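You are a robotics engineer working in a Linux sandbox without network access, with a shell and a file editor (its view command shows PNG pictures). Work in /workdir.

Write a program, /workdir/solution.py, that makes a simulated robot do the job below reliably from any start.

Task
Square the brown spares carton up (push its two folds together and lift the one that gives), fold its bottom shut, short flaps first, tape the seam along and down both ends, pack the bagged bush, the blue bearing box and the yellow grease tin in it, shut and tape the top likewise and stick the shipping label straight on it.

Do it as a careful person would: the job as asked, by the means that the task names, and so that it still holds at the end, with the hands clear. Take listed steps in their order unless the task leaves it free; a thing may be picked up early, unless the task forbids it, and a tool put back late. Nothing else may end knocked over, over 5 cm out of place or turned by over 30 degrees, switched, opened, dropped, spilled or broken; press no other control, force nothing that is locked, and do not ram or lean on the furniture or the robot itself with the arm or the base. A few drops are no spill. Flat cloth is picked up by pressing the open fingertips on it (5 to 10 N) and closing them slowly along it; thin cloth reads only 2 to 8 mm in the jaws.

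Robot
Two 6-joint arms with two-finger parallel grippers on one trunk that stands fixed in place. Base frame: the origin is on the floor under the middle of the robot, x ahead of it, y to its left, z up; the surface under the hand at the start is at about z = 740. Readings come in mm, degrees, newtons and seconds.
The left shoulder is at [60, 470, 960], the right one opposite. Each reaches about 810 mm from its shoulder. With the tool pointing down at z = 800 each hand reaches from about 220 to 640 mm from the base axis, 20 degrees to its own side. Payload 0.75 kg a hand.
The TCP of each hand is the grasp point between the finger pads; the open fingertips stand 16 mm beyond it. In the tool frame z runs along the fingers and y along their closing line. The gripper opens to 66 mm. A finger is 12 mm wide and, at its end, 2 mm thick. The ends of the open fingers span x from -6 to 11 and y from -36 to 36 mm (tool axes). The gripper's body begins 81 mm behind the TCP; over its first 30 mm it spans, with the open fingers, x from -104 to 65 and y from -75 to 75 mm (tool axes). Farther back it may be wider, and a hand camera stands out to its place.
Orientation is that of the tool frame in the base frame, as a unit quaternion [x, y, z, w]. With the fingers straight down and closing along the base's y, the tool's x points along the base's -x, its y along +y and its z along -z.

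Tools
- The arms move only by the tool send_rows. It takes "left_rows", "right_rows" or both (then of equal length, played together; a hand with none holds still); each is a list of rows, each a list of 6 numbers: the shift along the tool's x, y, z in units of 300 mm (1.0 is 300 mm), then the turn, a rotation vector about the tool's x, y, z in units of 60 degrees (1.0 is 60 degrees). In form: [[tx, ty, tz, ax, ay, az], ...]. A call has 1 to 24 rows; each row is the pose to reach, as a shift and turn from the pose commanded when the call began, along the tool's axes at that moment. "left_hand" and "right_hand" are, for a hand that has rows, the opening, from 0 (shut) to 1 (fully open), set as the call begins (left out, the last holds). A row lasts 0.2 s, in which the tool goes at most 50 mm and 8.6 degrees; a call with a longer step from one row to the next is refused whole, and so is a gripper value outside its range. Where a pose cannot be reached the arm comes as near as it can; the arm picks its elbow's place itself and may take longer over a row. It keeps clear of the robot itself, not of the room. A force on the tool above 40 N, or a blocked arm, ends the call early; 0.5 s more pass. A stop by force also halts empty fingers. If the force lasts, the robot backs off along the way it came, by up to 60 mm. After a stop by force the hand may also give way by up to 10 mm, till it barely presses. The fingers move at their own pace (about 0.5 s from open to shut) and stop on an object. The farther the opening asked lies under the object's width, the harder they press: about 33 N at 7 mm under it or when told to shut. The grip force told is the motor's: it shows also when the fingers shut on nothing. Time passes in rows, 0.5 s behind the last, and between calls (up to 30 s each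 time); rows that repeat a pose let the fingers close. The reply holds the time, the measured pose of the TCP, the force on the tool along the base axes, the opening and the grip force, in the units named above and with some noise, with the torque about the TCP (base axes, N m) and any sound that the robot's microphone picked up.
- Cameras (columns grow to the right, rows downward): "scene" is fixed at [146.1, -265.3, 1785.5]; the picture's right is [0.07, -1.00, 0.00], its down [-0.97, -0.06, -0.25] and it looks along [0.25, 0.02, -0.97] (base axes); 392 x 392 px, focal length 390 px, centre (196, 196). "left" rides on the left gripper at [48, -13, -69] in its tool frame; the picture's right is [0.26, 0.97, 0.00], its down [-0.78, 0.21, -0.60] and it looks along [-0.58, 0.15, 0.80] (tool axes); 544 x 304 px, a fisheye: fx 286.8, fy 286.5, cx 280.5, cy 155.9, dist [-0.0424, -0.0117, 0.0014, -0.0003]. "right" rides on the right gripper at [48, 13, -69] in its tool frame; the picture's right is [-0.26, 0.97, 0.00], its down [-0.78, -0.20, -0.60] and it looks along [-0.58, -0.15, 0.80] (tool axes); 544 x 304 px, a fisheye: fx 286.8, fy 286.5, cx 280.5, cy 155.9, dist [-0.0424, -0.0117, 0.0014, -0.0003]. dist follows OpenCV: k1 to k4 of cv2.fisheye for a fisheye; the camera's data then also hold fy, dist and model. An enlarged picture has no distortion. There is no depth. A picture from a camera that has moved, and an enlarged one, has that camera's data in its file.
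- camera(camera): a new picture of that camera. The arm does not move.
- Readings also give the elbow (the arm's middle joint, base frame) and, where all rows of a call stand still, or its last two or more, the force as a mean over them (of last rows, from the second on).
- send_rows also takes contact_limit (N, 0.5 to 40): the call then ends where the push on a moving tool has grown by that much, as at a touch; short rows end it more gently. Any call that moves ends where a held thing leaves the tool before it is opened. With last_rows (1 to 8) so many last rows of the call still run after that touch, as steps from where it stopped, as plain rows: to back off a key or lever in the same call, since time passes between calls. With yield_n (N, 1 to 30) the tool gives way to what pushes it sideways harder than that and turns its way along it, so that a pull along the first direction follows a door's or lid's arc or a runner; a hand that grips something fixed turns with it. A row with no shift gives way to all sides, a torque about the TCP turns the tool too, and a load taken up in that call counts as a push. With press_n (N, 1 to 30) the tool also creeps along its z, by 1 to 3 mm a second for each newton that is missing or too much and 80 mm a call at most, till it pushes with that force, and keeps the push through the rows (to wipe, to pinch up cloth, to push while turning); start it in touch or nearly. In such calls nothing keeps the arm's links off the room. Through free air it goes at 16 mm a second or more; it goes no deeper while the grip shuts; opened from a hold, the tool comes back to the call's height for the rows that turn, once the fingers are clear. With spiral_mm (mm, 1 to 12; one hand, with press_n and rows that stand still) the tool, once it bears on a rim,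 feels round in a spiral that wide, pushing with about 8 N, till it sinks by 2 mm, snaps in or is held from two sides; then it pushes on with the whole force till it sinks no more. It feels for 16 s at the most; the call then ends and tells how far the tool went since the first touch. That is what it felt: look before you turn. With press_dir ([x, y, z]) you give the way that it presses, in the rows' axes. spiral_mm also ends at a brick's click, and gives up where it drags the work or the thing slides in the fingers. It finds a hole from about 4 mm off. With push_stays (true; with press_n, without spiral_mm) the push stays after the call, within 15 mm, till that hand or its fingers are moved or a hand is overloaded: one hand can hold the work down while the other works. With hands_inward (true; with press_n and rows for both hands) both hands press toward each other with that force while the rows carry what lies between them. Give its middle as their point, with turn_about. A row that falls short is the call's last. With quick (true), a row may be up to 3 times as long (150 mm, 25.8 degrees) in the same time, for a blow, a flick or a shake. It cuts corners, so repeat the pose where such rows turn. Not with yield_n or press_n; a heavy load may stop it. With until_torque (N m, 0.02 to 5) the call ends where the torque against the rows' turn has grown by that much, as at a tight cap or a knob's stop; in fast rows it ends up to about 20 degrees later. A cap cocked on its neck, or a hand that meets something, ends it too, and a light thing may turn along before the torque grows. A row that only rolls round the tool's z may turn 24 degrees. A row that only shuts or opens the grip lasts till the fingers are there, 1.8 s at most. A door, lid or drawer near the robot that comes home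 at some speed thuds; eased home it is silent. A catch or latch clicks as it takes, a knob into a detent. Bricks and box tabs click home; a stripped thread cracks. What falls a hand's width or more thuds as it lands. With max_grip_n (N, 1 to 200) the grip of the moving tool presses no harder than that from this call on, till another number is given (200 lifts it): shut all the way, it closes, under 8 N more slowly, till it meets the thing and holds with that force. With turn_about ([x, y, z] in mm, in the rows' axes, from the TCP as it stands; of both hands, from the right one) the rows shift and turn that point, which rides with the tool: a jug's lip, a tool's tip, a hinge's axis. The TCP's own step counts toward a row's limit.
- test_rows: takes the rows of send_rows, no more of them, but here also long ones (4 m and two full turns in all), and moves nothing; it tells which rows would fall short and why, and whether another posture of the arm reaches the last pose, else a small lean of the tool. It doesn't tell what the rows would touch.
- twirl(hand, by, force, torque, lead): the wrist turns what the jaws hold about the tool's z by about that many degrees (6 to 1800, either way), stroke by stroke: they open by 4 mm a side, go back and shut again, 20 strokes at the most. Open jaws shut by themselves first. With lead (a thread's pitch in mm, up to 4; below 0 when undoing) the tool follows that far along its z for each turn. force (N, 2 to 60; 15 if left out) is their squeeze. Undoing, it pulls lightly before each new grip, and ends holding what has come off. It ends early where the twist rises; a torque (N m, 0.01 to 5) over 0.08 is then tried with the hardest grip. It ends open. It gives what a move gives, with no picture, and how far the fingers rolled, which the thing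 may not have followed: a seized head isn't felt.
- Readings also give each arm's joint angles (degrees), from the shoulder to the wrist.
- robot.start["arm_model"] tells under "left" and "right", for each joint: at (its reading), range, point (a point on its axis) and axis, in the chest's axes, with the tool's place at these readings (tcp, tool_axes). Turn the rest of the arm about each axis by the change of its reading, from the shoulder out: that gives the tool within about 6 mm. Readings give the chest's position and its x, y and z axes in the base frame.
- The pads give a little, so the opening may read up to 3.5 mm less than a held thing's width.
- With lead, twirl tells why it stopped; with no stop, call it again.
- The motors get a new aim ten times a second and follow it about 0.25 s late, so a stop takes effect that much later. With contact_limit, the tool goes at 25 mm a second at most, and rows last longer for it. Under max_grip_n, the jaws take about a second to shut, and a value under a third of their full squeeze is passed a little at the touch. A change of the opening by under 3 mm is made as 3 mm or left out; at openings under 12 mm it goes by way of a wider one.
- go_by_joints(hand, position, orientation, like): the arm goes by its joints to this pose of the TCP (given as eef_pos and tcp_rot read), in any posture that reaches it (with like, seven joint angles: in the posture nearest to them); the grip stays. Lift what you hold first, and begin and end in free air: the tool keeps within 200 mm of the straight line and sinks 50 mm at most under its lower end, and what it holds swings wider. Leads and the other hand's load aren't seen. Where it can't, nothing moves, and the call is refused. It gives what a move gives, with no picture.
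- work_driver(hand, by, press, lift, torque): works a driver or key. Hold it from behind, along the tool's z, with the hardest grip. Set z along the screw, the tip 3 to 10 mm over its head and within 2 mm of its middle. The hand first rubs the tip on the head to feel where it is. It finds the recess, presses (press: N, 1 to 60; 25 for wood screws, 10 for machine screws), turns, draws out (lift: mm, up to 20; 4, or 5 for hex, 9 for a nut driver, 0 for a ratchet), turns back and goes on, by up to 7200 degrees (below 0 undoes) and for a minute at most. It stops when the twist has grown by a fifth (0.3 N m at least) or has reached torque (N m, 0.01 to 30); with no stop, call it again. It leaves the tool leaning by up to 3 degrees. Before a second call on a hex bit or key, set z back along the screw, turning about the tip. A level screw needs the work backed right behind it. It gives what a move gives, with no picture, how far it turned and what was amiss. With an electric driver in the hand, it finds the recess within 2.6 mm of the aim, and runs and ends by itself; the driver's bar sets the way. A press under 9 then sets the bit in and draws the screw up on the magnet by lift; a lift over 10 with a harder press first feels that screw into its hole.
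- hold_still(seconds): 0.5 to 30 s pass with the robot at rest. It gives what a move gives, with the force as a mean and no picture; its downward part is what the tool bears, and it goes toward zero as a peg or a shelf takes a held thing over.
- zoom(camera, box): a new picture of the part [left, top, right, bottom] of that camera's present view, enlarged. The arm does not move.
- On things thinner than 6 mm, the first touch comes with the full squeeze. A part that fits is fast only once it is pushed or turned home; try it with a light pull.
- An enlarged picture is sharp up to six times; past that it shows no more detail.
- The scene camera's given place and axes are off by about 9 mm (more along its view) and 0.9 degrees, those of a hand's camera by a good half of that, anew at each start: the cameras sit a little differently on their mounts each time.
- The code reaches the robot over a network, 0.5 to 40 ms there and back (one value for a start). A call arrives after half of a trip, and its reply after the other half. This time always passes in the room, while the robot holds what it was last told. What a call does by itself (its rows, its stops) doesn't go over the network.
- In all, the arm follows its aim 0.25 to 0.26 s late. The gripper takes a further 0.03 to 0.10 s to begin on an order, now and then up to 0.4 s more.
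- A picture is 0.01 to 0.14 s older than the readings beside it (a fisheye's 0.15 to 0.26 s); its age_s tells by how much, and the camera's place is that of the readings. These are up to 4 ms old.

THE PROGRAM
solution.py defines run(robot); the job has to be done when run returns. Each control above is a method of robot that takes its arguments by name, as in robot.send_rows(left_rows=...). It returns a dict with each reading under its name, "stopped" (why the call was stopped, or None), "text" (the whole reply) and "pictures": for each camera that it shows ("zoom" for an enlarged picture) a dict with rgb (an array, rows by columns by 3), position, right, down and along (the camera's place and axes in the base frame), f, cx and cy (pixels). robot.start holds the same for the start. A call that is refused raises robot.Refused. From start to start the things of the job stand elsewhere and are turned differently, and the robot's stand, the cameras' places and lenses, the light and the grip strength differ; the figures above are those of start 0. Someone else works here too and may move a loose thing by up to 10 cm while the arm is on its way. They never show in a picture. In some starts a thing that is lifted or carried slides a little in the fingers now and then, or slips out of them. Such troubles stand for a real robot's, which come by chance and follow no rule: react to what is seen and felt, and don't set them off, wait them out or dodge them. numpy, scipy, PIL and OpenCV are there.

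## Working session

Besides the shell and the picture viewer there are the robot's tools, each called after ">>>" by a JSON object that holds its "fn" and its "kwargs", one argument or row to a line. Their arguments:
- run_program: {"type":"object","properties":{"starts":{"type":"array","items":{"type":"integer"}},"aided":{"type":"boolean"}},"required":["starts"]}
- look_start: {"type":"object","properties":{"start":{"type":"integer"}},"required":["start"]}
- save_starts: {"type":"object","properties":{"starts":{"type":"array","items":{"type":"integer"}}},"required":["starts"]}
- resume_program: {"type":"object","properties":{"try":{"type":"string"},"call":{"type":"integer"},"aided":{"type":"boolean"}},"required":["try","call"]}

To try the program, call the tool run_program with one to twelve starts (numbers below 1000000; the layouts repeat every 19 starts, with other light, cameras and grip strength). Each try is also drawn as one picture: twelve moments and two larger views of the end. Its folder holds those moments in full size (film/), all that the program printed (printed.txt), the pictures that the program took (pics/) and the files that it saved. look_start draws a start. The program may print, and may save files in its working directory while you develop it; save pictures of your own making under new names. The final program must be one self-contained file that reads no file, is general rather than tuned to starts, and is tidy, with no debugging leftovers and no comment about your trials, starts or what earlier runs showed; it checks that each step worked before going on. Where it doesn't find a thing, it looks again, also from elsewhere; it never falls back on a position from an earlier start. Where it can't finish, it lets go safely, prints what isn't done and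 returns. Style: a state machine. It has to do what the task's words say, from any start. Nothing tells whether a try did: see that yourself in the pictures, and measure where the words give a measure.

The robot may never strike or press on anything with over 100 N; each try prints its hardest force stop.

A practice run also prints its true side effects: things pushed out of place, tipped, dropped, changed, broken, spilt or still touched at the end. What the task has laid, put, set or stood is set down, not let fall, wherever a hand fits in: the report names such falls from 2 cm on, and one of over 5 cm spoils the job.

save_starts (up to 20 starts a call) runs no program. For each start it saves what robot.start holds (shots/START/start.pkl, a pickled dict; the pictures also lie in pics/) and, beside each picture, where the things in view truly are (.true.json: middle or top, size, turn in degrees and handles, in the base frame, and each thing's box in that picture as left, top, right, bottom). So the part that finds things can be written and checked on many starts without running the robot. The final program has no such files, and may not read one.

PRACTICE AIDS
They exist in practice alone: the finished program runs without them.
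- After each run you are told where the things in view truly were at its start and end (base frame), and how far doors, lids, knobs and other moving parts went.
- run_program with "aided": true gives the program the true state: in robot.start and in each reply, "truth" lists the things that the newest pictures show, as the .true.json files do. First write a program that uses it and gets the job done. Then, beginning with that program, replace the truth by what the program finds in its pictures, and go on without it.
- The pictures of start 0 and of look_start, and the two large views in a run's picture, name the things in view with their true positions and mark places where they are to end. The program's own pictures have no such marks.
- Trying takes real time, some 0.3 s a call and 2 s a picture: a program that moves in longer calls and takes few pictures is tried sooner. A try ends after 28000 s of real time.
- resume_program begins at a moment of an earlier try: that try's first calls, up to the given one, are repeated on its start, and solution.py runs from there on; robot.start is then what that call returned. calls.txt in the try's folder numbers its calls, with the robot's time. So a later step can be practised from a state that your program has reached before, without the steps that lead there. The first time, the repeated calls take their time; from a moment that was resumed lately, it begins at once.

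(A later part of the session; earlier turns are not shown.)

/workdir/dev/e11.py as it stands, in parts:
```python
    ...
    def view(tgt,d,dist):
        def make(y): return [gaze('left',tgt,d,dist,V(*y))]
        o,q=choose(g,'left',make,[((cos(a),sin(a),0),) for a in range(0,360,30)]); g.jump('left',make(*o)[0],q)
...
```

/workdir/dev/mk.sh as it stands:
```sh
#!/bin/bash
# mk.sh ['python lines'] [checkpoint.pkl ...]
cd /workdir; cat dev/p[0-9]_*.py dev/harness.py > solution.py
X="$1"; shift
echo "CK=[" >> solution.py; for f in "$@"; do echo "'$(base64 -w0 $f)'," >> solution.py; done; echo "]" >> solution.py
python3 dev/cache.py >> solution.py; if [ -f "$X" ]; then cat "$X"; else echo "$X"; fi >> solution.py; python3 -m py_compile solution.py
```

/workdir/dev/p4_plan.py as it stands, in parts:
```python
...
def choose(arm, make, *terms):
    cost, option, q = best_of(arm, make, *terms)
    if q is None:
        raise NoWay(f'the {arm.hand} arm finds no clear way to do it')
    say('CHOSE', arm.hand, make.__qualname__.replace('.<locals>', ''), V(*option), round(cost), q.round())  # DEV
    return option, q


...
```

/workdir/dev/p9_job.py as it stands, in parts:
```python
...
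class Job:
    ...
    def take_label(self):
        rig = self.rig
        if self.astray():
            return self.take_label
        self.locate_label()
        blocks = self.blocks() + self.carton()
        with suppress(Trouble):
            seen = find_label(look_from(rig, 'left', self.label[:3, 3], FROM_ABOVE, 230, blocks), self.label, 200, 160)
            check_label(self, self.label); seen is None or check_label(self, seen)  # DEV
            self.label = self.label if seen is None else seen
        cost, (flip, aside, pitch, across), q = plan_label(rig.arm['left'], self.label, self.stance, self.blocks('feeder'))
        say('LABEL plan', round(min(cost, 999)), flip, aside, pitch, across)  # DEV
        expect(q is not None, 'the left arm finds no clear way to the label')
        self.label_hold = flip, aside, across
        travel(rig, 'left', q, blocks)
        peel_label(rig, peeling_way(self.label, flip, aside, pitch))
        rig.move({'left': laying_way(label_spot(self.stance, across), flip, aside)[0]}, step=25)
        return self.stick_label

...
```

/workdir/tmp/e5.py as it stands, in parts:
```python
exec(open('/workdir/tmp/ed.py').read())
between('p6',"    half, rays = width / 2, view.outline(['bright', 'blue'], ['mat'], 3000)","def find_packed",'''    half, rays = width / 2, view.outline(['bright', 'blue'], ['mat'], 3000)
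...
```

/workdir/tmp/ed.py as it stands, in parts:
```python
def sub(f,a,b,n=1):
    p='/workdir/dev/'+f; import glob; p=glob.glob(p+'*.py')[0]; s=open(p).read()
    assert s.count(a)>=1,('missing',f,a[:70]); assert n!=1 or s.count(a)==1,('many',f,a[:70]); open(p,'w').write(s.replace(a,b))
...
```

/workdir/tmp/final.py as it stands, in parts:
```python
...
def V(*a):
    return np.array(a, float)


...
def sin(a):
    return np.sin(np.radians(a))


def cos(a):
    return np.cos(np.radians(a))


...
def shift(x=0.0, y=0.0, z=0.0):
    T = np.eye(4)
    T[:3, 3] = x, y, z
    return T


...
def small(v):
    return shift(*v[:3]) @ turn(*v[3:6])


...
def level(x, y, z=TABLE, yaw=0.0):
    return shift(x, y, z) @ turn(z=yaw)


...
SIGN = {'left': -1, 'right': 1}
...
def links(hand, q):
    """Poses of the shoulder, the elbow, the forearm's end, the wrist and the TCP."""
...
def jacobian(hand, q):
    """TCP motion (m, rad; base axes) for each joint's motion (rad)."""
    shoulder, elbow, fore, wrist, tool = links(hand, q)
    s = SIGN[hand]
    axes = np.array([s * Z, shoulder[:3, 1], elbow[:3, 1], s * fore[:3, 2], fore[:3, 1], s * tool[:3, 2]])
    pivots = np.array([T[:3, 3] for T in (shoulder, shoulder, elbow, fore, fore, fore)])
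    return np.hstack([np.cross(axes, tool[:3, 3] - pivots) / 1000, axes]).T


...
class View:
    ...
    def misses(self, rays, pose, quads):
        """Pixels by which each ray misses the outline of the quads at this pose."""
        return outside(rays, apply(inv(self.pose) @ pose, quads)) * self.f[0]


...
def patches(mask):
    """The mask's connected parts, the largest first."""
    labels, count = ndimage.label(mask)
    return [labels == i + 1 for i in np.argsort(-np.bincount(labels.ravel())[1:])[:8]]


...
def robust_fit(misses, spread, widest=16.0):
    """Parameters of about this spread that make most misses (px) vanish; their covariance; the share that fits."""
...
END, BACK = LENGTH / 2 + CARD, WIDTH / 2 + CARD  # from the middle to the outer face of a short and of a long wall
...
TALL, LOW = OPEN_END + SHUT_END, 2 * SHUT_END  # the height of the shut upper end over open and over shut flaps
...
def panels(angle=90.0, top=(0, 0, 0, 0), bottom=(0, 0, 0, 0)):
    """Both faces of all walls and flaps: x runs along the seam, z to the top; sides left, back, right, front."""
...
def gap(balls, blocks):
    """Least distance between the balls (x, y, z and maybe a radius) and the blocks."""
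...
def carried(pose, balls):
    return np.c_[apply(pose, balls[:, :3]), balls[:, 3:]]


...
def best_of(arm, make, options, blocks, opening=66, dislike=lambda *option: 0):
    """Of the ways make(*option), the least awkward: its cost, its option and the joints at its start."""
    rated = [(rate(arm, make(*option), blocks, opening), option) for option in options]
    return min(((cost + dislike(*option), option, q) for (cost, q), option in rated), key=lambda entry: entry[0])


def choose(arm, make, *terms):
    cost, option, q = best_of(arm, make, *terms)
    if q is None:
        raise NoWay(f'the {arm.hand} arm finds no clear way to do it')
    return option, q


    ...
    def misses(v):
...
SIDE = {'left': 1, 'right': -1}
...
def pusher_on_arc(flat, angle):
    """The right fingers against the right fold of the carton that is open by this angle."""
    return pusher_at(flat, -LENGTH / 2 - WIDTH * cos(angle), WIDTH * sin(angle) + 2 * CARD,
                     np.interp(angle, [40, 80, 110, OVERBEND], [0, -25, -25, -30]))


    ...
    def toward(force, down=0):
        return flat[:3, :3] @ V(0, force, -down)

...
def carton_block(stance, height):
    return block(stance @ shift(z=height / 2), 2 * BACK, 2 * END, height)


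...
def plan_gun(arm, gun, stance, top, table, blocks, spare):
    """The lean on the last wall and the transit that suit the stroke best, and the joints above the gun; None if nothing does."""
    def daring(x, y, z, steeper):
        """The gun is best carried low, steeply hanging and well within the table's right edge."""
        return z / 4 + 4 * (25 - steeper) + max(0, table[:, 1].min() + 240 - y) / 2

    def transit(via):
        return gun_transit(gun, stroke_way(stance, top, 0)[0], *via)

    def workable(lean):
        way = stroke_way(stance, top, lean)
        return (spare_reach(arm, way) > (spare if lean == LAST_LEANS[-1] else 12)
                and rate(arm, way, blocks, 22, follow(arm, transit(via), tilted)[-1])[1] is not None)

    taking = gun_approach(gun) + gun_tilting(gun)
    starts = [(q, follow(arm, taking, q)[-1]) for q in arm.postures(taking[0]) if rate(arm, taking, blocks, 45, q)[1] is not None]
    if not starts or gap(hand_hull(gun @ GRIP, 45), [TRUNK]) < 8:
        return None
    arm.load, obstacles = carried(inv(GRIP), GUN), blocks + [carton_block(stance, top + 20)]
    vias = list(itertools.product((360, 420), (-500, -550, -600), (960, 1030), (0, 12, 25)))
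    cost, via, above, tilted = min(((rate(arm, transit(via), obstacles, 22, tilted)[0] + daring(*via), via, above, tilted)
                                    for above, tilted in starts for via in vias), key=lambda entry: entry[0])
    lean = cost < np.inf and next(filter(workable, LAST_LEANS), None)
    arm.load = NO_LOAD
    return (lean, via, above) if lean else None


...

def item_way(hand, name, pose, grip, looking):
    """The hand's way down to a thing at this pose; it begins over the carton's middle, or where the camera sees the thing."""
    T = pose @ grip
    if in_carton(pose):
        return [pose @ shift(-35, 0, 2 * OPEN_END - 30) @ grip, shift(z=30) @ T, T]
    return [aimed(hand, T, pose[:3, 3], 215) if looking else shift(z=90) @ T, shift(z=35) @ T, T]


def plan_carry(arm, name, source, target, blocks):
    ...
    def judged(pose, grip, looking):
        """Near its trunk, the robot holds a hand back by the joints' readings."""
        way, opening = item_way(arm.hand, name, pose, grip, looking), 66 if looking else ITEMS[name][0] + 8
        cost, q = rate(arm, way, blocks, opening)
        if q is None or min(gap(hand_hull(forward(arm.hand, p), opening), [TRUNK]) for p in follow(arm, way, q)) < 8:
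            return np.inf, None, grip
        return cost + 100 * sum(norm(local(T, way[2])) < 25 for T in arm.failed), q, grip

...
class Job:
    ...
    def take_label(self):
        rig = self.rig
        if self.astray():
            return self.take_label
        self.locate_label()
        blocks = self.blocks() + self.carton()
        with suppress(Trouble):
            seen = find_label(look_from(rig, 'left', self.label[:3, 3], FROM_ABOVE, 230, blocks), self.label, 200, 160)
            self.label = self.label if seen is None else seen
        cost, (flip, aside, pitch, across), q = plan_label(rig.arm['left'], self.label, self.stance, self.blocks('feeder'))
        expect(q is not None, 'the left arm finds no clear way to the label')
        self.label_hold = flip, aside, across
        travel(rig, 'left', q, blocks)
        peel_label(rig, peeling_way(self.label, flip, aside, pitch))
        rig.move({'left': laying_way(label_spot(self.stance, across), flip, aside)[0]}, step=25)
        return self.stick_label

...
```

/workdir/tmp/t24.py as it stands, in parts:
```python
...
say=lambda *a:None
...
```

```bash
cd /workdir; cat tmp/ed.py; cat > tmp/e.py <<'EOF'
exec(open('/workdir/tmp/ed.py').read())
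sub('p2','shoulder, elbow, fore, wrist, tool = links(hand, q)\n    s = SIGN','shoulder, elbow, fore, _, tool = links(hand, q)\n    s = SIGN')
sub('p3','labels, count = ndimage.label(mask)\n    return [labels == i + 1 for i in np.argsort','labels, _ = ndimage.label(mask)\n    return [labels == i + 1 for i in np.argsort')
sub('p4',"cost, option, q = best_of(arm, make, *terms)","_, option, q = best_of(arm, make, *terms)")
sub('p4',"V(*option), round(cost), q.round())  # DEV","V(*option), q.round())  # DEV")
sub('p8',"def daring(x, y, z, steeper):","def daring(y, z, steeper):")
sub('p8',"daring(*via)","daring(*via[1:])")
sub('p8',"def item_way(hand, name, pose, grip, looking):","def item_way(hand, pose, grip, looking):")
sub('p8',"item_way(arm.hand, name, pose","item_way(arm.hand, pose")
sub('p9',"item_way(hand, name, ","item_way(hand, ",0)
sub('p9',"cost, (flip, aside, pitch, across), q = plan_label","_, (flip, aside, pitch, across), q = plan_label")
sub('p9',"say('LABEL plan', round(min(cost, 999)), flip","say('LABEL plan', flip")
EOF
python3 tmp/e.py; python3 dev/final.py tmp/final.py; for p in "^HULL" "change, _, share = robust_fit" "return {0: (BACK" "rig.move({'left': stop_at(flat, LEFT_FOLD, 11, 50)" "lifts.append(next" "for hand, make, options in (('left', bearing_way" "hand: stance\[:3, :3\] @ V(-side" "return best_of(arm, make, options, blocks + \[carton_block(stance, LOW)"; do grep -n -B2 -A2 "$p" dev/p[0-9]*.py; echo; done
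```

```text
def sub(f,a,b,n=1):
    p='/workdir/dev/'+f; import glob; p=glob.glob(p+'*.py')[0]; s=open(p).read()
    assert s.count(a)>=1,('missing',f,a[:70]); assert n!=1 or s.count(a)==1,('many',f,a[:70]); open(p,'w').write(s.replace(a,b))
def between(f,a,b,new):
    p='/workdir/dev/'+f; import glob; p=glob.glob(p+'*.py')[0]; s=open(p).read()
    i=s.index(a); j=s.index(b,i) if b else len(s); open(p,'w').write(s[:i]+new+s[j:])
long 599 155
long 1053 146
long 1100 149
long 1109 146
long 1329 159
long 1408 152
long 1441 147
long 1570 151
long 2031 146
2662 lines
dev/p4_plan.py-3-# ---------------------------------------------------------------- keeping clear of things
dev/p4_plan.py-4-
dev/p4_plan.py:5:HULL = V(*[(x, y, -96, 14) for x in (7, -7) for y in (63, -63)], [0, 28, -97, 23], [0, -28, -97, 23], [0, 0, -135, 32], [0, 0, -168, 33], [0, 0, -200, 38],
dev/p4_plan.py-6-         [-70, 0, -135, 24], [-40, 0, -135, 20], [48, 0, -75, 20],
dev/p4_plan.py-7-         *[(-92, y, z, 13) for y in (10, -10) for z in (-117, -153)])  # the hand as balls: x, y, z, radius

dev/p5_cal.py-19-    for sides in itertools.product(*((1, -1) if h > 8 else (0,) for h in hidden)):
dev/p5_cal.py-20-        guess = V(*middle + turn(z=yaw)[:2, :2] @ (hidden * sides + V(0, WIDTH / 2)), yaw)
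dev/p5_cal.py:21:        change, _, share = robust_fit(lambda v: view.misses(rays, lying(*guess + v, FLAT), shape), (10, 10, 3))
dev/p5_cal.py-22-        inner = grid(shift(*(guess + change)[:2], TABLE + 9) @ turn(z=yaw) @ shift(y=-WIDTH / 2), 250, 380, 10)
dev/p5_cal.py-23-        fits.append((share - 3 * view.at(inner, 'mat').mean(), guess + change))
--
dev/p6_find.py-100-    fits = []
dev/p6_find.py-101-    for start, yaw in itertools.product(starts[:, :2], (0, 30, 60) if name == BOX else (0,)):
dev/p6_find.py:102:        change, _, share = robust_fit(lambda v: view.misses(rays, level(*start + v[:2], TABLE, yaw + v[2]), shape) - v[3],
dev/p6_find.py-103-                                      (6, 6, 20 if name == BOX else 0.01, 1), 8)
dev/p6_find.py-104-        fits.append((share, level(*start + change[:2], TABLE, yaw + change[2])))
--
dev/p6_find.py-146-            spot, yaw = np.unravel_index(score.argmax(), score.shape)
dev/p6_find.py-147-            start = level(*spots[spot], 5 * yaw)
dev/p6_find.py:148:            change, _, share = robust_fit(lambda v: misses(start @ level(*v[:2], 0, v[2]) @ seat) - v[3], (10, 10, 6, 0.7))
dev/p6_find.py-149-            say('      rest %.2f %.2f' % (score.max(), share))  # DEV
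dev/p6_find.py-150-            merit = score.max() + share + 0.1 * lies_flat(rest)
--
dev/p6_find.py-158-    def fit(swivel, widest):
dev/p6_find.py-159-        start = grip @ turn(y=swivel)
dev/p6_find.py:160:        change, _, share = robust_fit(lambda v: np.concatenate([view.misses(rays, tool @ small(v) @ inv(start), shape) for rays, shape in parts]),
dev/p6_find.py-161-                                      (4, 2.5, 3, 0.5, 5, 0.5), widest)
dev/p6_find.py-162-        return share, start @ inv(small(change))
--
dev/p6_find.py-196-    for angle in angles:
dev/p6_find.py-197-        guess = V(*place[:3], angle)
dev/p6_find.py:198:        change, _, share = robust_fit(lambda v: view.misses(rays, lying(*guess + v), panels(angle + v[3])), (25, 25, 6, 15), 30)
dev/p6_find.py-199-        fits.append((share, guess + change))
dev/p6_find.py-200-    share, found = max(fits, key=lambda fit: fit[0])
--
dev/p6_find.py-214-    def fit(start, tipping, flaps=folds, spring=6):
dev/p6_find.py-215-        seat = shift(z=extents(top, flaps, tipping)[2]) @ turn(y=tipping) @ turn(z=90)
dev/p6_find.py:216:        change, _, share = robust_fit(lambda v: view.misses(rays, start @ level(*v[:2], 0, v[2]) @ seat, panels(90 + v[3], flaps + v[4:], lower)),
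dev/p6_find.py-217-                                      (25, 25, 10, 3, *np.where(np.less(flaps, 45), spring, 0.01)), 30)
dev/p6_find.py-218-        return share - 0.07 * (tipping != tipped or flaps is not folds), start @ level(*change[:2], 0, change[2]), flaps, tipping

dev/p6_find.py-205-    """How far the carton reaches from its walls' middle toward the robot, away from it, down and up, if it is tipped so about its length."""
dev/p6_find.py-206-    below, above = top - SHUT_END, OPEN_END if min(folds) < 80 else SHUT_END
dev/p6_find.py:207:    return {0: (BACK, BACK, below, above), -90: (above, below, BACK, BACK), 90: (below, above, BACK, BACK), -180: (BACK, BACK, above, below)}[tipped]
dev/p6_find.py-208-
dev/p6_find.py-209-

dev/p7_act.py-200-    flat = flat @ shift(y=-slide)
dev/p7_act.py-201-    rig.move({'left': stop_at(flat, LEFT_FOLD, 8, 35), 'right': pusher_on_arc(flat, middle)}, step=12)
dev/p7_act.py:202:    rig.move({'left': stop_at(flat, LEFT_FOLD, 11, 50), 'right': pusher_on_arc(flat, max(middle, 65))}, step=12, push={'left': toward(-3), 'right': toward(3)})
dev/p7_act.py-203-    rig.move({'right': arc(max(middle, 65), 98)}, step=15, push={'right': toward(3, 2)})
dev/p7_act.py-204-    rig.stay(['right'], push={'right': toward(3, 9)})

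dev/p7_act.py-285-        T[2, 3] = TABLE - carried(T, points)[:, 2].min()
dev/p7_act.py-286-        frames.append(T)
dev/p7_act.py:287:        lifts.append(next((by for least in (18, 8, 0) for by in choices if gap(carried(shift(*by) @ T, points), [TRUNK, *blocks]) > least), choices[0]))
dev/p7_act.py-288-    lifts = np.maximum(ndimage.maximum_filter1d(lifts, 3, 0) - 10, np.maximum(lifts, np.outer(20 + 10 * sin(180 * shares), Z)))
dev/p7_act.py-289-    return frames[:1] + [shift(*by) @ T for by, T in zip(lifts, frames)] + frames[-1:], np.r_[0, shares, 1]

dev/p7_act.py-318-        turnings = [(roll - angle / 2, lean, lean, flip) for roll in (15, 0, -15, -28) for lean in (15, 23, 30) for flip in (1, -1)]
dev/p7_act.py-319-    plan = {}
dev/p7_act.py:320:    for hand, make, options in (('left', bearing_way, itertools.product((22, 30), (0, -15), range(0, 360, 45))), ('right', turning_way, turnings)):
dev/p7_act.py-321-        cost, option, q = best_of(rig.arm[hand], make, options, blocks, TURNING_JAWS[hand])
dev/p7_act.py-322-        plan[hand] = cost, make(*option), q

dev/p7_act.py-454-        force = 4.5 + goal / 30
dev/p7_act.py-455-        rig.move({hand: [on_flap(hand, leans[hand], goal)] * 2 for hand in HANDS}, step=10, push={
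dev/p7_act.py:456:            hand: stance[:3, :3] @ V(-side * (force * cos(goal) + extra[hand]), 0, -force * sin(goal) - 3 * cos(goal)) for hand, side in SIDE.items()})
dev/p7_act.py-457-        fold = min(map(reached, HANDS))
dev/p7_act.py-458-        say('   long %.0f -> %.0f %.0f' % (goal, *map(reached, HANDS)), 'extra', V(*extra.values()), *[apply(inv(stance) @ rig.pose(h), V(3, 0, 16)) - top * Z for h in HANDS])  # DEV

dev/p8_tool.py-459-
dev/p8_tool.py-460-    options = itertools.product((1, -1), (0, -12, -24, -36), (25, 37, 49), (41, -41))
dev/p8_tool.py:461:    return best_of(arm, make, options, blocks + [carton_block(stance, LOW)], 28, lambda flip, aside, pitch, across: (pitch - 25) ** 2 / 8 - aside)
dev/p8_tool.py-462-
dev/p8_tool.py-463-
```

```bash
cd /workdir; cat > tmp/e.py <<'EOF'
exec(open('/workdir/tmp/ed.py').read())
sub('p4',"""[0, -28, -97, 23], [0, 0, -135, 32], [0, 0, -168, 33], [0, 0, -200, 38],
         [-70, 0, -135, 24]""","""[0, -28, -97, 23],
         [0, 0, -135, 32], [0, 0, -168, 33], [0, 0, -200, 38], [-70, 0, -135, 24]""")
sub('p6',"""robust_fit(lambda v: np.concatenate([view.misses(rays, tool @ small(v) @ inv(start), shape) for rays, shape in parts]),
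                                      (4, 2.5, 3, 0.5, 5, 0.5), widest)""","""robust_fit(lambda v: np.concatenate([view.misses(rays, tool @ small(v) @ inv(start), shape)
                                                                for rays, shape in parts]), (4, 2.5, 3, 0.5, 5, 0.5), widest)""")
sub('p6',"""robust_fit(lambda v: view.misses(rays, start @ level(*v[:2], 0, v[2]) @ seat, panels(90 + v[3], flaps + v[4:], lower)),
                                      (25, 25, 10, 3,""","""robust_fit(lambda v: view.misses(rays, start @ level(*v[:2], 0, v[2]) @ seat,
                                                            panels(90 + v[3], flaps + v[4:], lower)),
                                      (25, 25, 10, 3,""")
sub('p6',"-90: (above, below, BACK, BACK), 90: (below","-90: (above, below, BACK, BACK),\n            90: (below")
sub('p7',"pusher_on_arc(flat, max(middle, 65))}, step=12, push={'left': toward(-3), 'right': toward(3)})","pusher_on_arc(flat, max(middle, 65))}, step=12,\n             push={'left': toward(-3), 'right': toward(3)})")
sub('p7',"for by in choices if gap(carried(shift(*by)","for by in choices\n                           if gap(carried(shift(*by)")
sub('p7',"range(0, 360, 45))), ('right', turning_way, turnings)):","range(0, 360, 45))),\n                                ('right', turning_way, turnings)):")
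sub('p7',"-force * sin(goal) - 3 * cos(goal)) for hand, side in SIDE.items()})","-force * sin(goal) - 3 * cos(goal))\n            for hand, side in SIDE.items()})")
sub('p8',"blocks + [carton_block(stance, LOW)], 28, lambda flip","blocks + [carton_block(stance, LOW)], 28,\n                   lambda flip")
EOF
python3 tmp/e.py; dev/mk.sh 'CACHE=False'; timeout 500 python3 dev/dry.py 12,3 | grep "END\|TROUBLE\|Error\|File"; python3 dev/final.py; python3 -m py_compile solution.py; grep -n -i "start \|run [0-9]\|trial\|say(\|keep(\|check_[a-z]*(self\|pic(\|tr(" solution.py | head -30; mkdir -p old/dev_14; cp dev/p[0-9]_*.py dev/harness.py solution.py old/dev_14/
```

```text
END t 939 calls 601 [] {}
END t 921 calls 581 [] {}
2669 lines
250:            reply = getattr(self.robot, control)(**arguments)
310:                start = forward(hand, self.arm[hand].sent)
674:    for path in (follow(arm, way, q) for q in (arm.postures(way[0]) if start is None else [start])):
996:        change, _, share = robust_fit(lambda v: view.misses(rays, level(*start + v[:2], TABLE, yaw + v[2]), shape) - v[3],
998:        fits.append((share, level(*start + change[:2], TABLE, yaw + change[2])))
1041:            start = level(*spots[spot], 5 * yaw)
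1042:            change, _, share = robust_fit(lambda v: misses(start @ level(*v[:2], 0, v[2]) @ seat) - v[3], (10, 10, 6, 0.7))
1045:                best = merit, start @ level(*change[:2], 0, change[2]) @ seat
1052:        start = grip @ turn(y=swivel)
1055:        return share, start @ inv(small(change))
1110:        change, _, share = robust_fit(lambda v: view.misses(rays, start @ level(*v[:2], 0, v[2]) @ seat,
1113:        return share - 0.07 * (tipping != tipped or flaps is not folds), start @ level(*change[:2], 0, change[2]), flaps, tipping
2042:    """The label's pose in the jaws, at the start of its laying."""
2471:    def check_tape(self):
2519:    def check_packed(self):
2588:    def check_label(self):
```

>>> {"fn": "run_program", "kwargs": {
  "starts": [212,213,214,215,216,217,218,219,220,221,222,223]
}}

```text
start 212: the program ran to its end; ended at 1187 s after 735 calls; force stops 0; side effects: none; picture: runs/106_start212/film.png
truly, at the start (base frame, mm): brown spares carton middle [420.0, -95.0, 742.0], turned -90.0 degrees; bagged bush middle [327.0, 292.0, 760.0], turned -130.0 degrees; brown spares carton inside top [375.0, -95.0, 828.0], turned -90.0 degrees; blue bearing box middle [441.0, 125.0, 751.0], turned -31.0 degrees; yellow grease tin middle [447.0, 219.0, 755.0], turned 13.0 degrees; shipping label middle [550.0, 130.0, 815.0], turned -90.0 degrees; brown spares carton left bottom flap middle [330.0, -60.0, 749.0], turned to 0.0 degrees (shut 90.0, open 0.0); brown spares carton front bottom flap middle [326.0, -95.0, 742.0], turned to 0.0 degrees (shut 90.0, open 0.0); brown spares carton left wall middle [420.0, -60.0, 749.0], turned to 2.0 degrees (shut 90.0, open 0.0); brown spares carton back bottom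 flap middle [326.0, -265.0, 752.0], turned to 0.0 degrees (shut 90.0, open 0.0); brown spares carton back wall middle [420.0, -265.0, 752.0], turned to 178.0 degrees (shut 90.0, open 0.0); brown spares carton left top flap middle [510.0, -60.0, 749.0], turned to 0.0 degrees (shut 90.0, open 0.0); brown spares carton front top flap middle [514.0, -95.0, 742.0], turned to 0.0 degrees (shut 90.0, open 0.0); brown spares carton back top flap middle [514.0, -265.0, 752.0], turned to 0.0 degrees (shut 90.0, open 0.0); label feeder middle [576.0, 130.0, 777.0], turned -90.0 degrees
truly, at the end (base frame, mm): brown spares carton middle [459.0, -138.0, 792.0], turned -58.0 degrees; shipping label middle [358.0, -207.0, 845.0], turned -148.0 degrees
truly, parts that move: brown spares carton left bottom flap turns from 90 (shut) to 0 (open) degrees: 0 at the start, 0 to 172 on the way, 89.7 at the end; brown spares carton front bottom flap turns from 90 (shut) to 0 (open) degrees: 0 at the start, 0 to 90.3 on the way, 90 at the end; brown spares carton left wall turns from 90 (shut) to 0 (open) degrees: 2 at the start, 2 to 135 on the way, 88 at the end; brown spares carton back bottom flap turns from 90 (shut) to 0 (open) degrees: 0 at the start, 0 to 90.3 on the way, 90 at the end; brown spares carton back wall turns from 90 (shut) to 0 (open) degrees: 178 at the start, 45 to 178 on the way, 92 at the end; brown spares carton left top flap turns from 90 (shut) to 0 (open) degrees: 0 at the start, 0 to 172 on the way, 90.3 at the end; brown spares carton front top flap turns from 90 (shut) to 0 (open) degrees: 0 at the start, -0.1 to 90.3 on the way, 90.2 at the end; brown spares carton back top flap turns from 90 (shut) to 0 (open) degrees: 0 at the start, 0 to 90.3 on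 the way, 90 at the end
pack: stopped in row 5 (right hand): the held thing left the tool; the commanded pose is now the measured one
return_gun: stopped in row 15 (right hand): the held thing left the tool; the commanded pose is now the measured one
place_gun: stopped in row 1 (right hand): the held thing left the tool; the commanded pose is now the measured one
Done.

start 213: the program ran to its end; ended at 1008 s after 608 calls; force stops 0; side effects: none; picture: runs/106_start213/film.png
truly, at the start (base frame, mm): brown spares carton middle [344.0, -136.0, 742.0], turned -80.0 degrees; bagged bush middle [350.0, 161.0, 760.0], turned -141.0 degrees; brown spares carton inside top [300.0, -144.0, 828.0], turned -80.0 degrees; blue bearing box middle [393.0, 317.0, 751.0], turned -76.0 degrees; yellow grease tin middle [508.0, 260.0, 755.0], turned -148.0 degrees; shipping label middle [480.0, 119.0, 815.0], turned -104.0 degrees; brown spares carton left wall middle [338.0, -101.0, 749.0], turned to 2.0 degrees (shut 90.0, open 0.0); brown spares carton left bottom flap middle [250.0, -117.0, 749.0], turned to 0.0 degrees (shut 90.0, open 0.0); brown spares carton left top flap middle [427.0, -86.0, 749.0], turned to 0.0 degrees (shut 90.0, open 0.0); brown spares carton front bottom flap middle [252.0, -152.0, 742.0], turned to 0.0 degrees (shut 90.0, open 0.0); brown spares carton front top flap middle [437.0, -120.0, 742.0], turned to 0.0 degrees (shut 90.0, open 0.0); label feeder middle [505.0, 113.0, 777.0], turned -104.0 degrees; brown spares carton back wall middle [373.0, -303.0, 752.0], turned to 178.0 degrees (shut 90.0, open 0.0); brown spares carton back bottom flap middle [281.0, -319.0, 752.0], turned to 0.0 degrees (shut 90.0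, open 0.0); brown spares carton back top flap middle [466.0, -288.0, 752.0], turned to 0.0 degrees (shut 90.0, open 0.0)
truly, at the end (base frame, mm): brown spares carton middle [465.0, -121.0, 792.0], turned -61.0 degrees; shipping label middle [351.0, -182.0, 845.0], turned -154.0 degrees; divider stand middle [433.0, 740.0, 753.0], turned -90.0 degrees
truly, parts that move: brown spares carton left wall turns from 90 (shut) to 0 (open) degrees: 2 at the start, 2 to 135 on the way, 87.7 at the end; brown spares carton left bottom flap turns from 90 (shut) to 0 (open) degrees: 0 at the start, 0 to 172 on the way, 89.7 at the end; brown spares carton left top flap turns from 90 (shut) to 0 (open) degrees: 0 at the start, 0 to 172 on the way, 91.1 at the end; brown spares carton front bottom flap turns from 90 (shut) to 0 (open) degrees: 0 at the start, -0.1 to 90.3 on the way, 90 at the end; brown spares carton front top flap turns from 90 (shut) to 0 (open) degrees: 0 at the start, -0.1 to 90.3 on the way, 90.3 at the end; brown spares carton back wall turns from 90 (shut) to 0 (open) degrees: 178 at the start, 45 to 178 on the way, 92.3 at the end; brown spares carton back bottom flap turns from 90 (shut) to 0 (open) degrees: 0 at the start, 0 to 90.3 on the way, 90 at the end; brown spares carton back top flap turns from 90 (shut) to 0 (open) degrees: 0 at the start, -0.5 to 90.3 on the way, 89.9 at the end
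Done.

start 214: the program ran to its end; ended at 1000 s after 594 calls; force stops 0; side effects: none; picture: runs/106_start214/film.png
truly, at the start (base frame, mm): bagged bush middle [473.0, 161.0, 760.0], turned -51.0 degrees; brown spares carton inside top [375.0, -195.0, 828.0], turned -90.0 degrees; blue bearing box middle [450.0, 46.0, 751.0], turned 78.0 degrees; yellow grease tin middle [334.0, 78.0, 755.0], turned 122.0 degrees; shipping label middle [550.0, 30.0, 815.0], turned -90.0 degrees; brown spares carton left bottom flap middle [330.0, -160.0, 749.0], turned to 0.0 degrees (shut 90.0, open 0.0); brown spares carton front bottom flap middle [326.0, -195.0, 742.0], turned to 0.0 degrees (shut 90.0, open 0.0); brown spares carton left wall middle [420.0, -160.0, 749.0], turned to 2.0 degrees (shut 90.0, open 0.0); brown spares carton back bottom flap middle [326.0, -365.0, 752.0], turned to 0.0 degrees (shut 90.0, open 0.0); brown spares carton back wall middle [420.0, -365.0, 752.0], turned to 178.0 degrees (shut 90.0, open 0.0); brown spares carton left top flap middle [510.0, -160.0, 749.0], turned to 0.0 degrees (shut 90.0, open 0.0); brown spares carton front top flap middle [514.0, -195.0, 742.0], turned to 0.0 degrees (shut 90.0, open 0.0); brown spares carton back top flap middle [514.0, -365.0, 752.0], turned to 0.0 degrees (shut 90.0, open 0.0); label feeder middle [576.0, 30.0, 777.0], turned -90.0 degrees
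truly, at the end (base frame, mm): brown spares carton middle [463.0, -141.0, 792.0], turned -61.0 degrees; shipping label middle [359.0, -206.0, 845.0], turned -149.0 degrees; cross divider middle [485.0, 568.0, 768.0], turned 0.0 degrees; divider stand middle [433.0, 640.0, 753.0], turned -90.0 degrees; red tape gun middle [453.0, -621.0, 769.0], turned 10.0 degrees
truly, parts that move: brown spares carton left bottom flap turns from 90 (shut) to 0 (open) degrees: 0 at the start, 0 to 172 on the way, 89.7 at the end; brown spares carton front bottom flap turns from 90 (shut) to 0 (open) degrees: 0 at the start, 0 to 90.3 on the way, 90 at the end; brown spares carton left wall turns from 90 (shut) to 0 (open) degrees: 2 at the start, 2 to 135.1 on the way, 88.1 at the end; brown spares carton back bottom flap turns from 90 (shut) to 0 (open) degrees: 0 at the start, 0 to 90.3 on the way, 90 at the end; brown spares carton back wall turns from 90 (shut) to 0 (open) degrees: 178 at the start, 45 to 178 on the way, 91.9 at the end; brown spares carton left top flap turns from 90 (shut) to 0 (open) degrees: 0 at the start, 0 to 172 on the way, 90 at the end; brown spares carton front top flap turns from 90 (shut) to 0 (open) degrees: 0 at the start, -0.7 to 90.3 on the way, 90.2 at the end; brown spares carton back top flap turns from 90 (shut) to 0 (open) degrees: 0 at the start, 0 to 90.3 on the way, 89.8 at the end
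Done.

start 215: the program ran to its end; ended at 1699 s after 1011 calls; force stops 8, the hardest at 43 N; side effects: none; picture: runs/106_start215/film.png
truly, at the start (base frame, mm): brown spares carton middle [370.0, -195.0, 742.0], turned -90.0 degrees; bagged bush middle [402.0, 0.0, 760.0], turned -69.0 degrees; brown spares carton inside top [325.0, -195.0, 828.0], turned -90.0 degrees; blue bearing box middle [260.0, 67.0, 751.0], turned -171.0 degrees; yellow grease tin middle [333.0, 157.0, 755.0], turned 83.0 degrees; shipping label middle [500.0, 30.0, 815.0], turned -90.0 degrees; brown spares carton back top flap middle [464.0, -365.0, 752.0], turned to 0.0 degrees (shut 90.0, open 0.0); brown spares carton back wall middle [370.0, -365.0, 752.0], turned to 178.0 degrees (shut 90.0, open 0.0); brown spares carton front top flap middle [464.0, -195.0, 742.0], turned to 0.0 degrees (shut 90.0, open 0.0); brown spares carton left top flap middle [460.0, -160.0, 749.0], turned to 0.0 degrees (shut 90.0, open 0.0); brown spares carton left wall middle [370.0, -160.0, 749.0], turned to 2.0 degrees (shut 90.0, open 0.0); brown spares carton back bottom flap middle [276.0, -365.0, 752.0], turned to 0.0 degrees (shut 90.0, open 0.0); brown spares carton front bottom flap middle [276.0, -195.0, 742.0], turned to 0.0 degrees (shut 90.0, open 0.0); brown spares carton left bottom flap middle [280.0, -160.0, 749.0], turned to 0.0 degrees (shut 90.0, open 0.0); carton leaflet middle [759.0, -300.0, 873.0], turned -90.0 degrees; label feeder middle [526.0, 30.0, 777.0], turned -90.0 degrees
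truly, at the end (base frame, mm): brown spares carton middle [439.0, -139.0, 792.0], turned -62.0 degrees; shipping label middle [333.0, -204.0, 846.0], turned -149.0 degrees; red tape gun middle [401.0, -615.0, 769.0], turned 9.0 degrees
truly, parts that move: brown spares carton back top flap turns from 90 (shut) to 0 (open) degrees: 0 at the start, 0 to 90.3 on the way, 89.9 at the end; brown spares carton back wall turns from 90 (shut) to 0 (open) degrees: 178 at the start, 45 to 178 on the way, 91.6 at the end; brown spares carton front top flap turns from 90 (shut) to 0 (open) degrees: 0 at the start, -0.3 to 90.3 on the way, 90.2 at the end; brown spares carton left top flap turns from 90 (shut) to 0 (open) degrees: 0 at the start, 0 to 172 on the way, 90.2 at the end; brown spares carton left wall turns from 90 (shut) to 0 (open) degrees: 2 at the start, 2 to 135.1 on the way, 88.4 at the end; brown spares carton back bottom flap turns from 90 (shut) to 0 (open) degrees: 0 at the start, 0 to 90.3 on the way, 90 at the end; brown spares carton front bottom flap turns from 90 (shut) to 0 (open) degrees: 0 at the start, -0.3 to 90.3 on the way, 90 at the end; brown spares carton left bottom flap turns from 90 (shut) to 0 (open) degrees: 0 at the start, 0 to 172 on the way, 89.7 at the end
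square: stopped in row 7 (left hand): the force on the tool passed its limit at 40 N (the readings are from after the stop); the commanded pose is now the measured one
tape: stopped in row 11 (right hand): the held thing left the tool; the commanded pose is now the measured one
place_gun: stopped in row 6 (right hand): the force on the tool passed its limit at 40 N (the readings are from after the stop); the commanded pose is now the measured one
place_gun: stopped in row 1 (right hand): the force on the tool passed its limit at 43 N (the readings are from after the stop); the commanded pose is now the measured one
place_gun: stopped in row 1 (right hand): the force on the tool passed its limit at 40 N (the readings are from after the stop); the commanded pose is now the measured one
place_gun: stopped in row 7 (right hand): the force on the tool passed its limit at 40 N (the readings are from after the stop); the commanded pose is now the measured one
place_gun: stopped in row 6 (right hand): the force on the tool passed its limit at 41 N (the readings are from after the stop); the commanded pose is now the measured one
check_tape: the tape does not cover the seam and both ends
ready_gun: stopped in row 7 (right hand): the force on the tool passed its limit at 40 N (the readings are from after the stop); the commanded pose is now the measured one
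place_gun: stopped in row 6 (right hand): the force on the tool passed its limit at 40 N (the readings are from after the stop); the commanded pose is now the measured one
pack: the jaws missed the blue bearing box
tape: the gun is caught on the carton's edge
check_tape: the tape does not cover the seam and both ends
Done.

start 216: the program ran to its end; ended at 1379 s after 835 calls; force stops 0; side effects: none; picture: runs/106_start216/film.png
truly, at the start (base frame, mm): brown spares carton middle [420.0, -145.0, 742.0], turned -90.0 degrees; bagged bush middle [479.0, 24.0, 760.0], turned 2.0 degrees; brown spares carton inside top [375.0, -145.0, 828.0], turned -90.0 degrees; blue bearing box middle [333.0, 129.0, 751.0], turned 61.0 degrees; yellow grease tin middle [444.0, 146.0, 755.0], turned 51.0 degrees; shipping label middle [550.0, 80.0, 815.0], turned -90.0 degrees; brown spares carton left bottom flap middle [330.0, -110.0, 749.0], turned to 0.0 degrees (shut 90.0, open 0.0); brown spares carton front bottom flap middle [326.0, -145.0, 742.0], turned to 0.0 degrees (shut 90.0, open 0.0); brown spares carton back bottom flap middle [326.0, -315.0, 752.0], turned to 0.0 degrees (shut 90.0, open 0.0); brown spares carton left wall middle [420.0, -110.0, 749.0], turned to 2.0 degrees (shut 90.0, open 0.0); label feeder middle [576.0, 80.0, 777.0], turned -90.0 degrees; brown spares carton back wall middle [420.0, -315.0, 752.0], turned to 178.0 degrees (shut 90.0, open 0.0); brown spares carton left top flap middle [510.0, -110.0, 749.0], turned to 0.0 degrees (shut 90.0, open 0.0); brown spares carton front top flap middle [514.0, -145.0, 742.0], turned to 0.0 degrees (shut 90.0, open 0.0); brown spares carton back top flap middle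 [514.0, -315.0, 752.0], turned to 0.0 degrees (shut 90.0, open 0.0)
truly, at the end (base frame, mm): brown spares carton middle [456.0, -131.0, 792.0], turned -60.0 degrees; shipping label middle [344.0, -199.0, 845.0], turned -150.0 degrees; red tape gun middle [456.0, -568.0, 769.0], turned 9.0 degrees
truly, parts that move: brown spares carton left bottom flap turns from 90 (shut) to 0 (open) degrees: 0 at the start, 0 to 172 on the way, 89.7 at the end; brown spares carton front bottom flap turns from 90 (shut) to 0 (open) degrees: 0 at the start, 0 to 90.3 on the way, 90 at the end; brown spares carton back bottom flap turns from 90 (shut) to 0 (open) degrees: 0 at the start, 0 to 90.3 on the way, 90 at the end; brown spares carton left wall turns from 90 (shut) to 0 (open) degrees: 2 at the start, 2 to 135.1 on the way, 89.2 at the end; brown spares carton back wall turns from 90 (shut) to 0 (open) degrees: 178 at the start, 45 to 178 on the way, 90.8 at the end; brown spares carton left top flap turns from 90 (shut) to 0 (open) degrees: 0 at the start, -0.1 to 172 on the way, 90 at the end; brown spares carton front top flap turns from 90 (shut) to 0 (open) degrees: 0 at the start, -0.3 to 90.3 on the way, 90.2 at the end; brown spares carton back top flap turns from 90 (shut) to 0 (open) degrees: 0 at the start, -0.1 to 90.3 on the way, 89.8 at the end
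tape: the tape gun has slid in the jaws
take_gun: the tape gun does not lie handy
tape: the tape gun has slid in the jaws
take_gun: the tape gun does not lie handy
pack: stopped in row 5 (right hand): the held thing left the tool; the commanded pose is now the measured one
pack: the jaws missed the bagged bush
Done.

start 217: the program ran to its end; ended at 1000 s after 596 calls; force stops 0; side effects: none; picture: runs/106_start217/film.png
truly, at the start (base frame, mm): brown spares carton middle [355.0, -274.0, 742.0], turned -77.0 degrees; bagged bush middle [329.0, 3.0, 760.0], turned -66.0 degrees; brown spares carton inside top [311.0, -284.0, 828.0], turned -77.0 degrees; blue bearing box middle [396.0, -94.0, 751.0], turned 105.0 degrees; yellow grease tin middle [284.0, 150.0, 755.0], turned -85.0 degrees; shipping label middle [486.0, 5.0, 815.0], turned -97.0 degrees; brown spares carton back wall middle [392.0, -440.0, 752.0], turned to 178.0 degrees (shut 90.0, open 0.0); brown spares carton back bottom flap middle [300.0, -460.0, 752.0], turned to 0.0 degrees (shut 90.0, open 0.0); brown spares carton back top flap middle [483.0, -419.0, 752.0], turned to 0.0 degrees (shut 90.0, open 0.0); label feeder middle [512.0, 2.0, 777.0], turned -97.0 degrees; brown spares carton front bottom flap middle [263.0, -294.0, 742.0], turned to 0.0 degrees (shut 90.0, open 0.0); brown spares carton left wall middle [347.0, -240.0, 749.0], turned to 2.0 degrees (shut 90.0, open 0.0); brown spares carton left bottom flap middle [259.0, -259.0, 749.0], turned to 0.0 degrees (shut 90.0, open 0.0); brown spares carton front top flap middle [446.0, -253.0, 742.0], turned to 0.0 degrees (shut 90.0, open 0.0); red tape gun middle [445.0, -677.0, 769.0], turned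 24.0 degrees; brown spares carton left top flap middle [435.0, -220.0, 749.0], turned to 0.0 degrees (shut 90.0, open 0.0)
truly, at the end (base frame, mm): brown spares carton middle [428.0, -139.0, 792.0], turned -64.0 degrees; shipping label middle [326.0, -202.0, 845.0], turned -151.0 degrees; red tape gun middle [447.0, -674.0, 769.0], turned 23.0 degrees
truly, parts that move: brown spares carton back wall turns from 90 (shut) to 0 (open) degrees: 178 at the start, 45 to 178 on the way, 92 at the end; brown spares carton back bottom flap turns from 90 (shut) to 0 (open) degrees: 0 at the start, -1.5 to 90.3 on the way, 90 at the end; brown spares carton back top flap turns from 90 (shut) to 0 (open) degrees: 0 at the start, 0 to 90.3 on the way, 89.8 at the end; brown spares carton front bottom flap turns from 90 (shut) to 0 (open) degrees: 0 at the start, -0.9 to 90.3 on the way, 90 at the end; brown spares carton left wall turns from 90 (shut) to 0 (open) degrees: 2 at the start, 2 to 135.1 on the way, 88 at the end; brown spares carton left bottom flap turns from 90 (shut) to 0 (open) degrees: 0 at the start, 0 to 172 on the way, 89.7 at the end; brown spares carton front top flap turns from 90 (shut) to 0 (open) degrees: 0 at the start, -0.1 to 90.3 on the way, 90.3 at the end; brown spares carton left top flap turns from 90 (shut) to 0 (open) degrees: 0 at the start, 0 to 172 on the way, 91.3 at the end
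Done.

start 218: the program ran to its end; ended at 1048 s after 617 calls; force stops 0; side effects: none; picture: runs/106_start218/film.png
truly, at the start (base frame, mm): brown spares carton middle [329.0, -169.0, 742.0], turned -85.0 degrees; bagged bush middle [343.0, 62.0, 760.0], turned -67.0 degrees; brown spares carton inside top [284.0, -173.0, 828.0], turned -85.0 degrees; blue bearing box middle [235.0, 46.0, 751.0], turned -34.0 degrees; yellow grease tin middle [375.0, 186.0, 755.0], turned -47.0 degrees; shipping label middle [499.0, 36.0, 815.0], turned -77.0 degrees; brown spares carton left wall middle [326.0, -134.0, 749.0], turned to 2.0 degrees (shut 90.0, open 0.0); brown spares carton left bottom flap middle [236.0, -142.0, 749.0], turned to 0.0 degrees (shut 90.0, open 0.0); brown spares carton front bottom flap middle [235.0, -177.0, 742.0], turned to 0.0 degrees (shut 90.0, open 0.0); brown spares carton left top flap middle [415.0, -126.0, 749.0], turned to 0.0 degrees (shut 90.0, open 0.0); brown spares carton front top flap middle [422.0, -161.0, 742.0], turned to 0.0 degrees (shut 90.0, open 0.0); brown spares carton back wall middle [344.0, -338.0, 752.0], turned to 178.0 degrees (shut 90.0, open 0.0); label feeder middle [525.0, 42.0, 777.0], turned -77.0 degrees; brown spares carton back bottom flap middle [250.0, -347.0, 752.0], turned to 0.0 degrees (shut 90.0, open 0.0); brown spares carton back top flap middle [437.0, -330.0, 752.0], turned to 0.0 degrees (shut 90.0, open 0.0)
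truly, at the end (base frame, mm): brown spares carton middle [437.0, -139.0, 792.0], turned -63.0 degrees; blue bearing box middle [387.0, -171.0, 756.0], turned -108.0 degrees; yellow grease tin middle [348.0, -225.0, 762.0], turned 153.0 degrees; shipping label middle [499.0, 36.0, 815.0], turned -77.0 degrees; divider stand middle [333.0, 640.0, 753.0], turned -90.0 degrees
truly, parts that move: brown spares carton left wall turns from 90 (shut) to 0 (open) degrees: 2 at the start, 2 to 135 on the way, 89.1 at the end; brown spares carton left bottom flap turns from 90 (shut) to 0 (open) degrees: 0 at the start, 0 to 172 on the way, 89.7 at the end; brown spares carton front bottom flap turns from 90 (shut) to 0 (open) degrees: 0 at the start, 0 to 90.3 on the way, 90 at the end; brown spares carton left top flap turns from 90 (shut) to 0 (open) degrees: 0 at the start, 0 to 172 on the way, 90.5 at the end; brown spares carton front top flap turns from 90 (shut) to 0 (open) degrees: 0 at the start, -0.3 to 88.6 on the way, 52.4 at the end; brown spares carton back wall turns from 90 (shut) to 0 (open) degrees: 178 at the start, 45 to 178 on the way, 90.9 at the end; brown spares carton back bottom flap turns from 90 (shut) to 0 (open) degrees: 0 at the start, -0.2 to 90.3 on the way, 90 at the end; brown spares carton back top flap turns from 90 (shut) to 0 (open) degrees: 0 at the start, 0 to 90.3 on the way, 53.4 at the end
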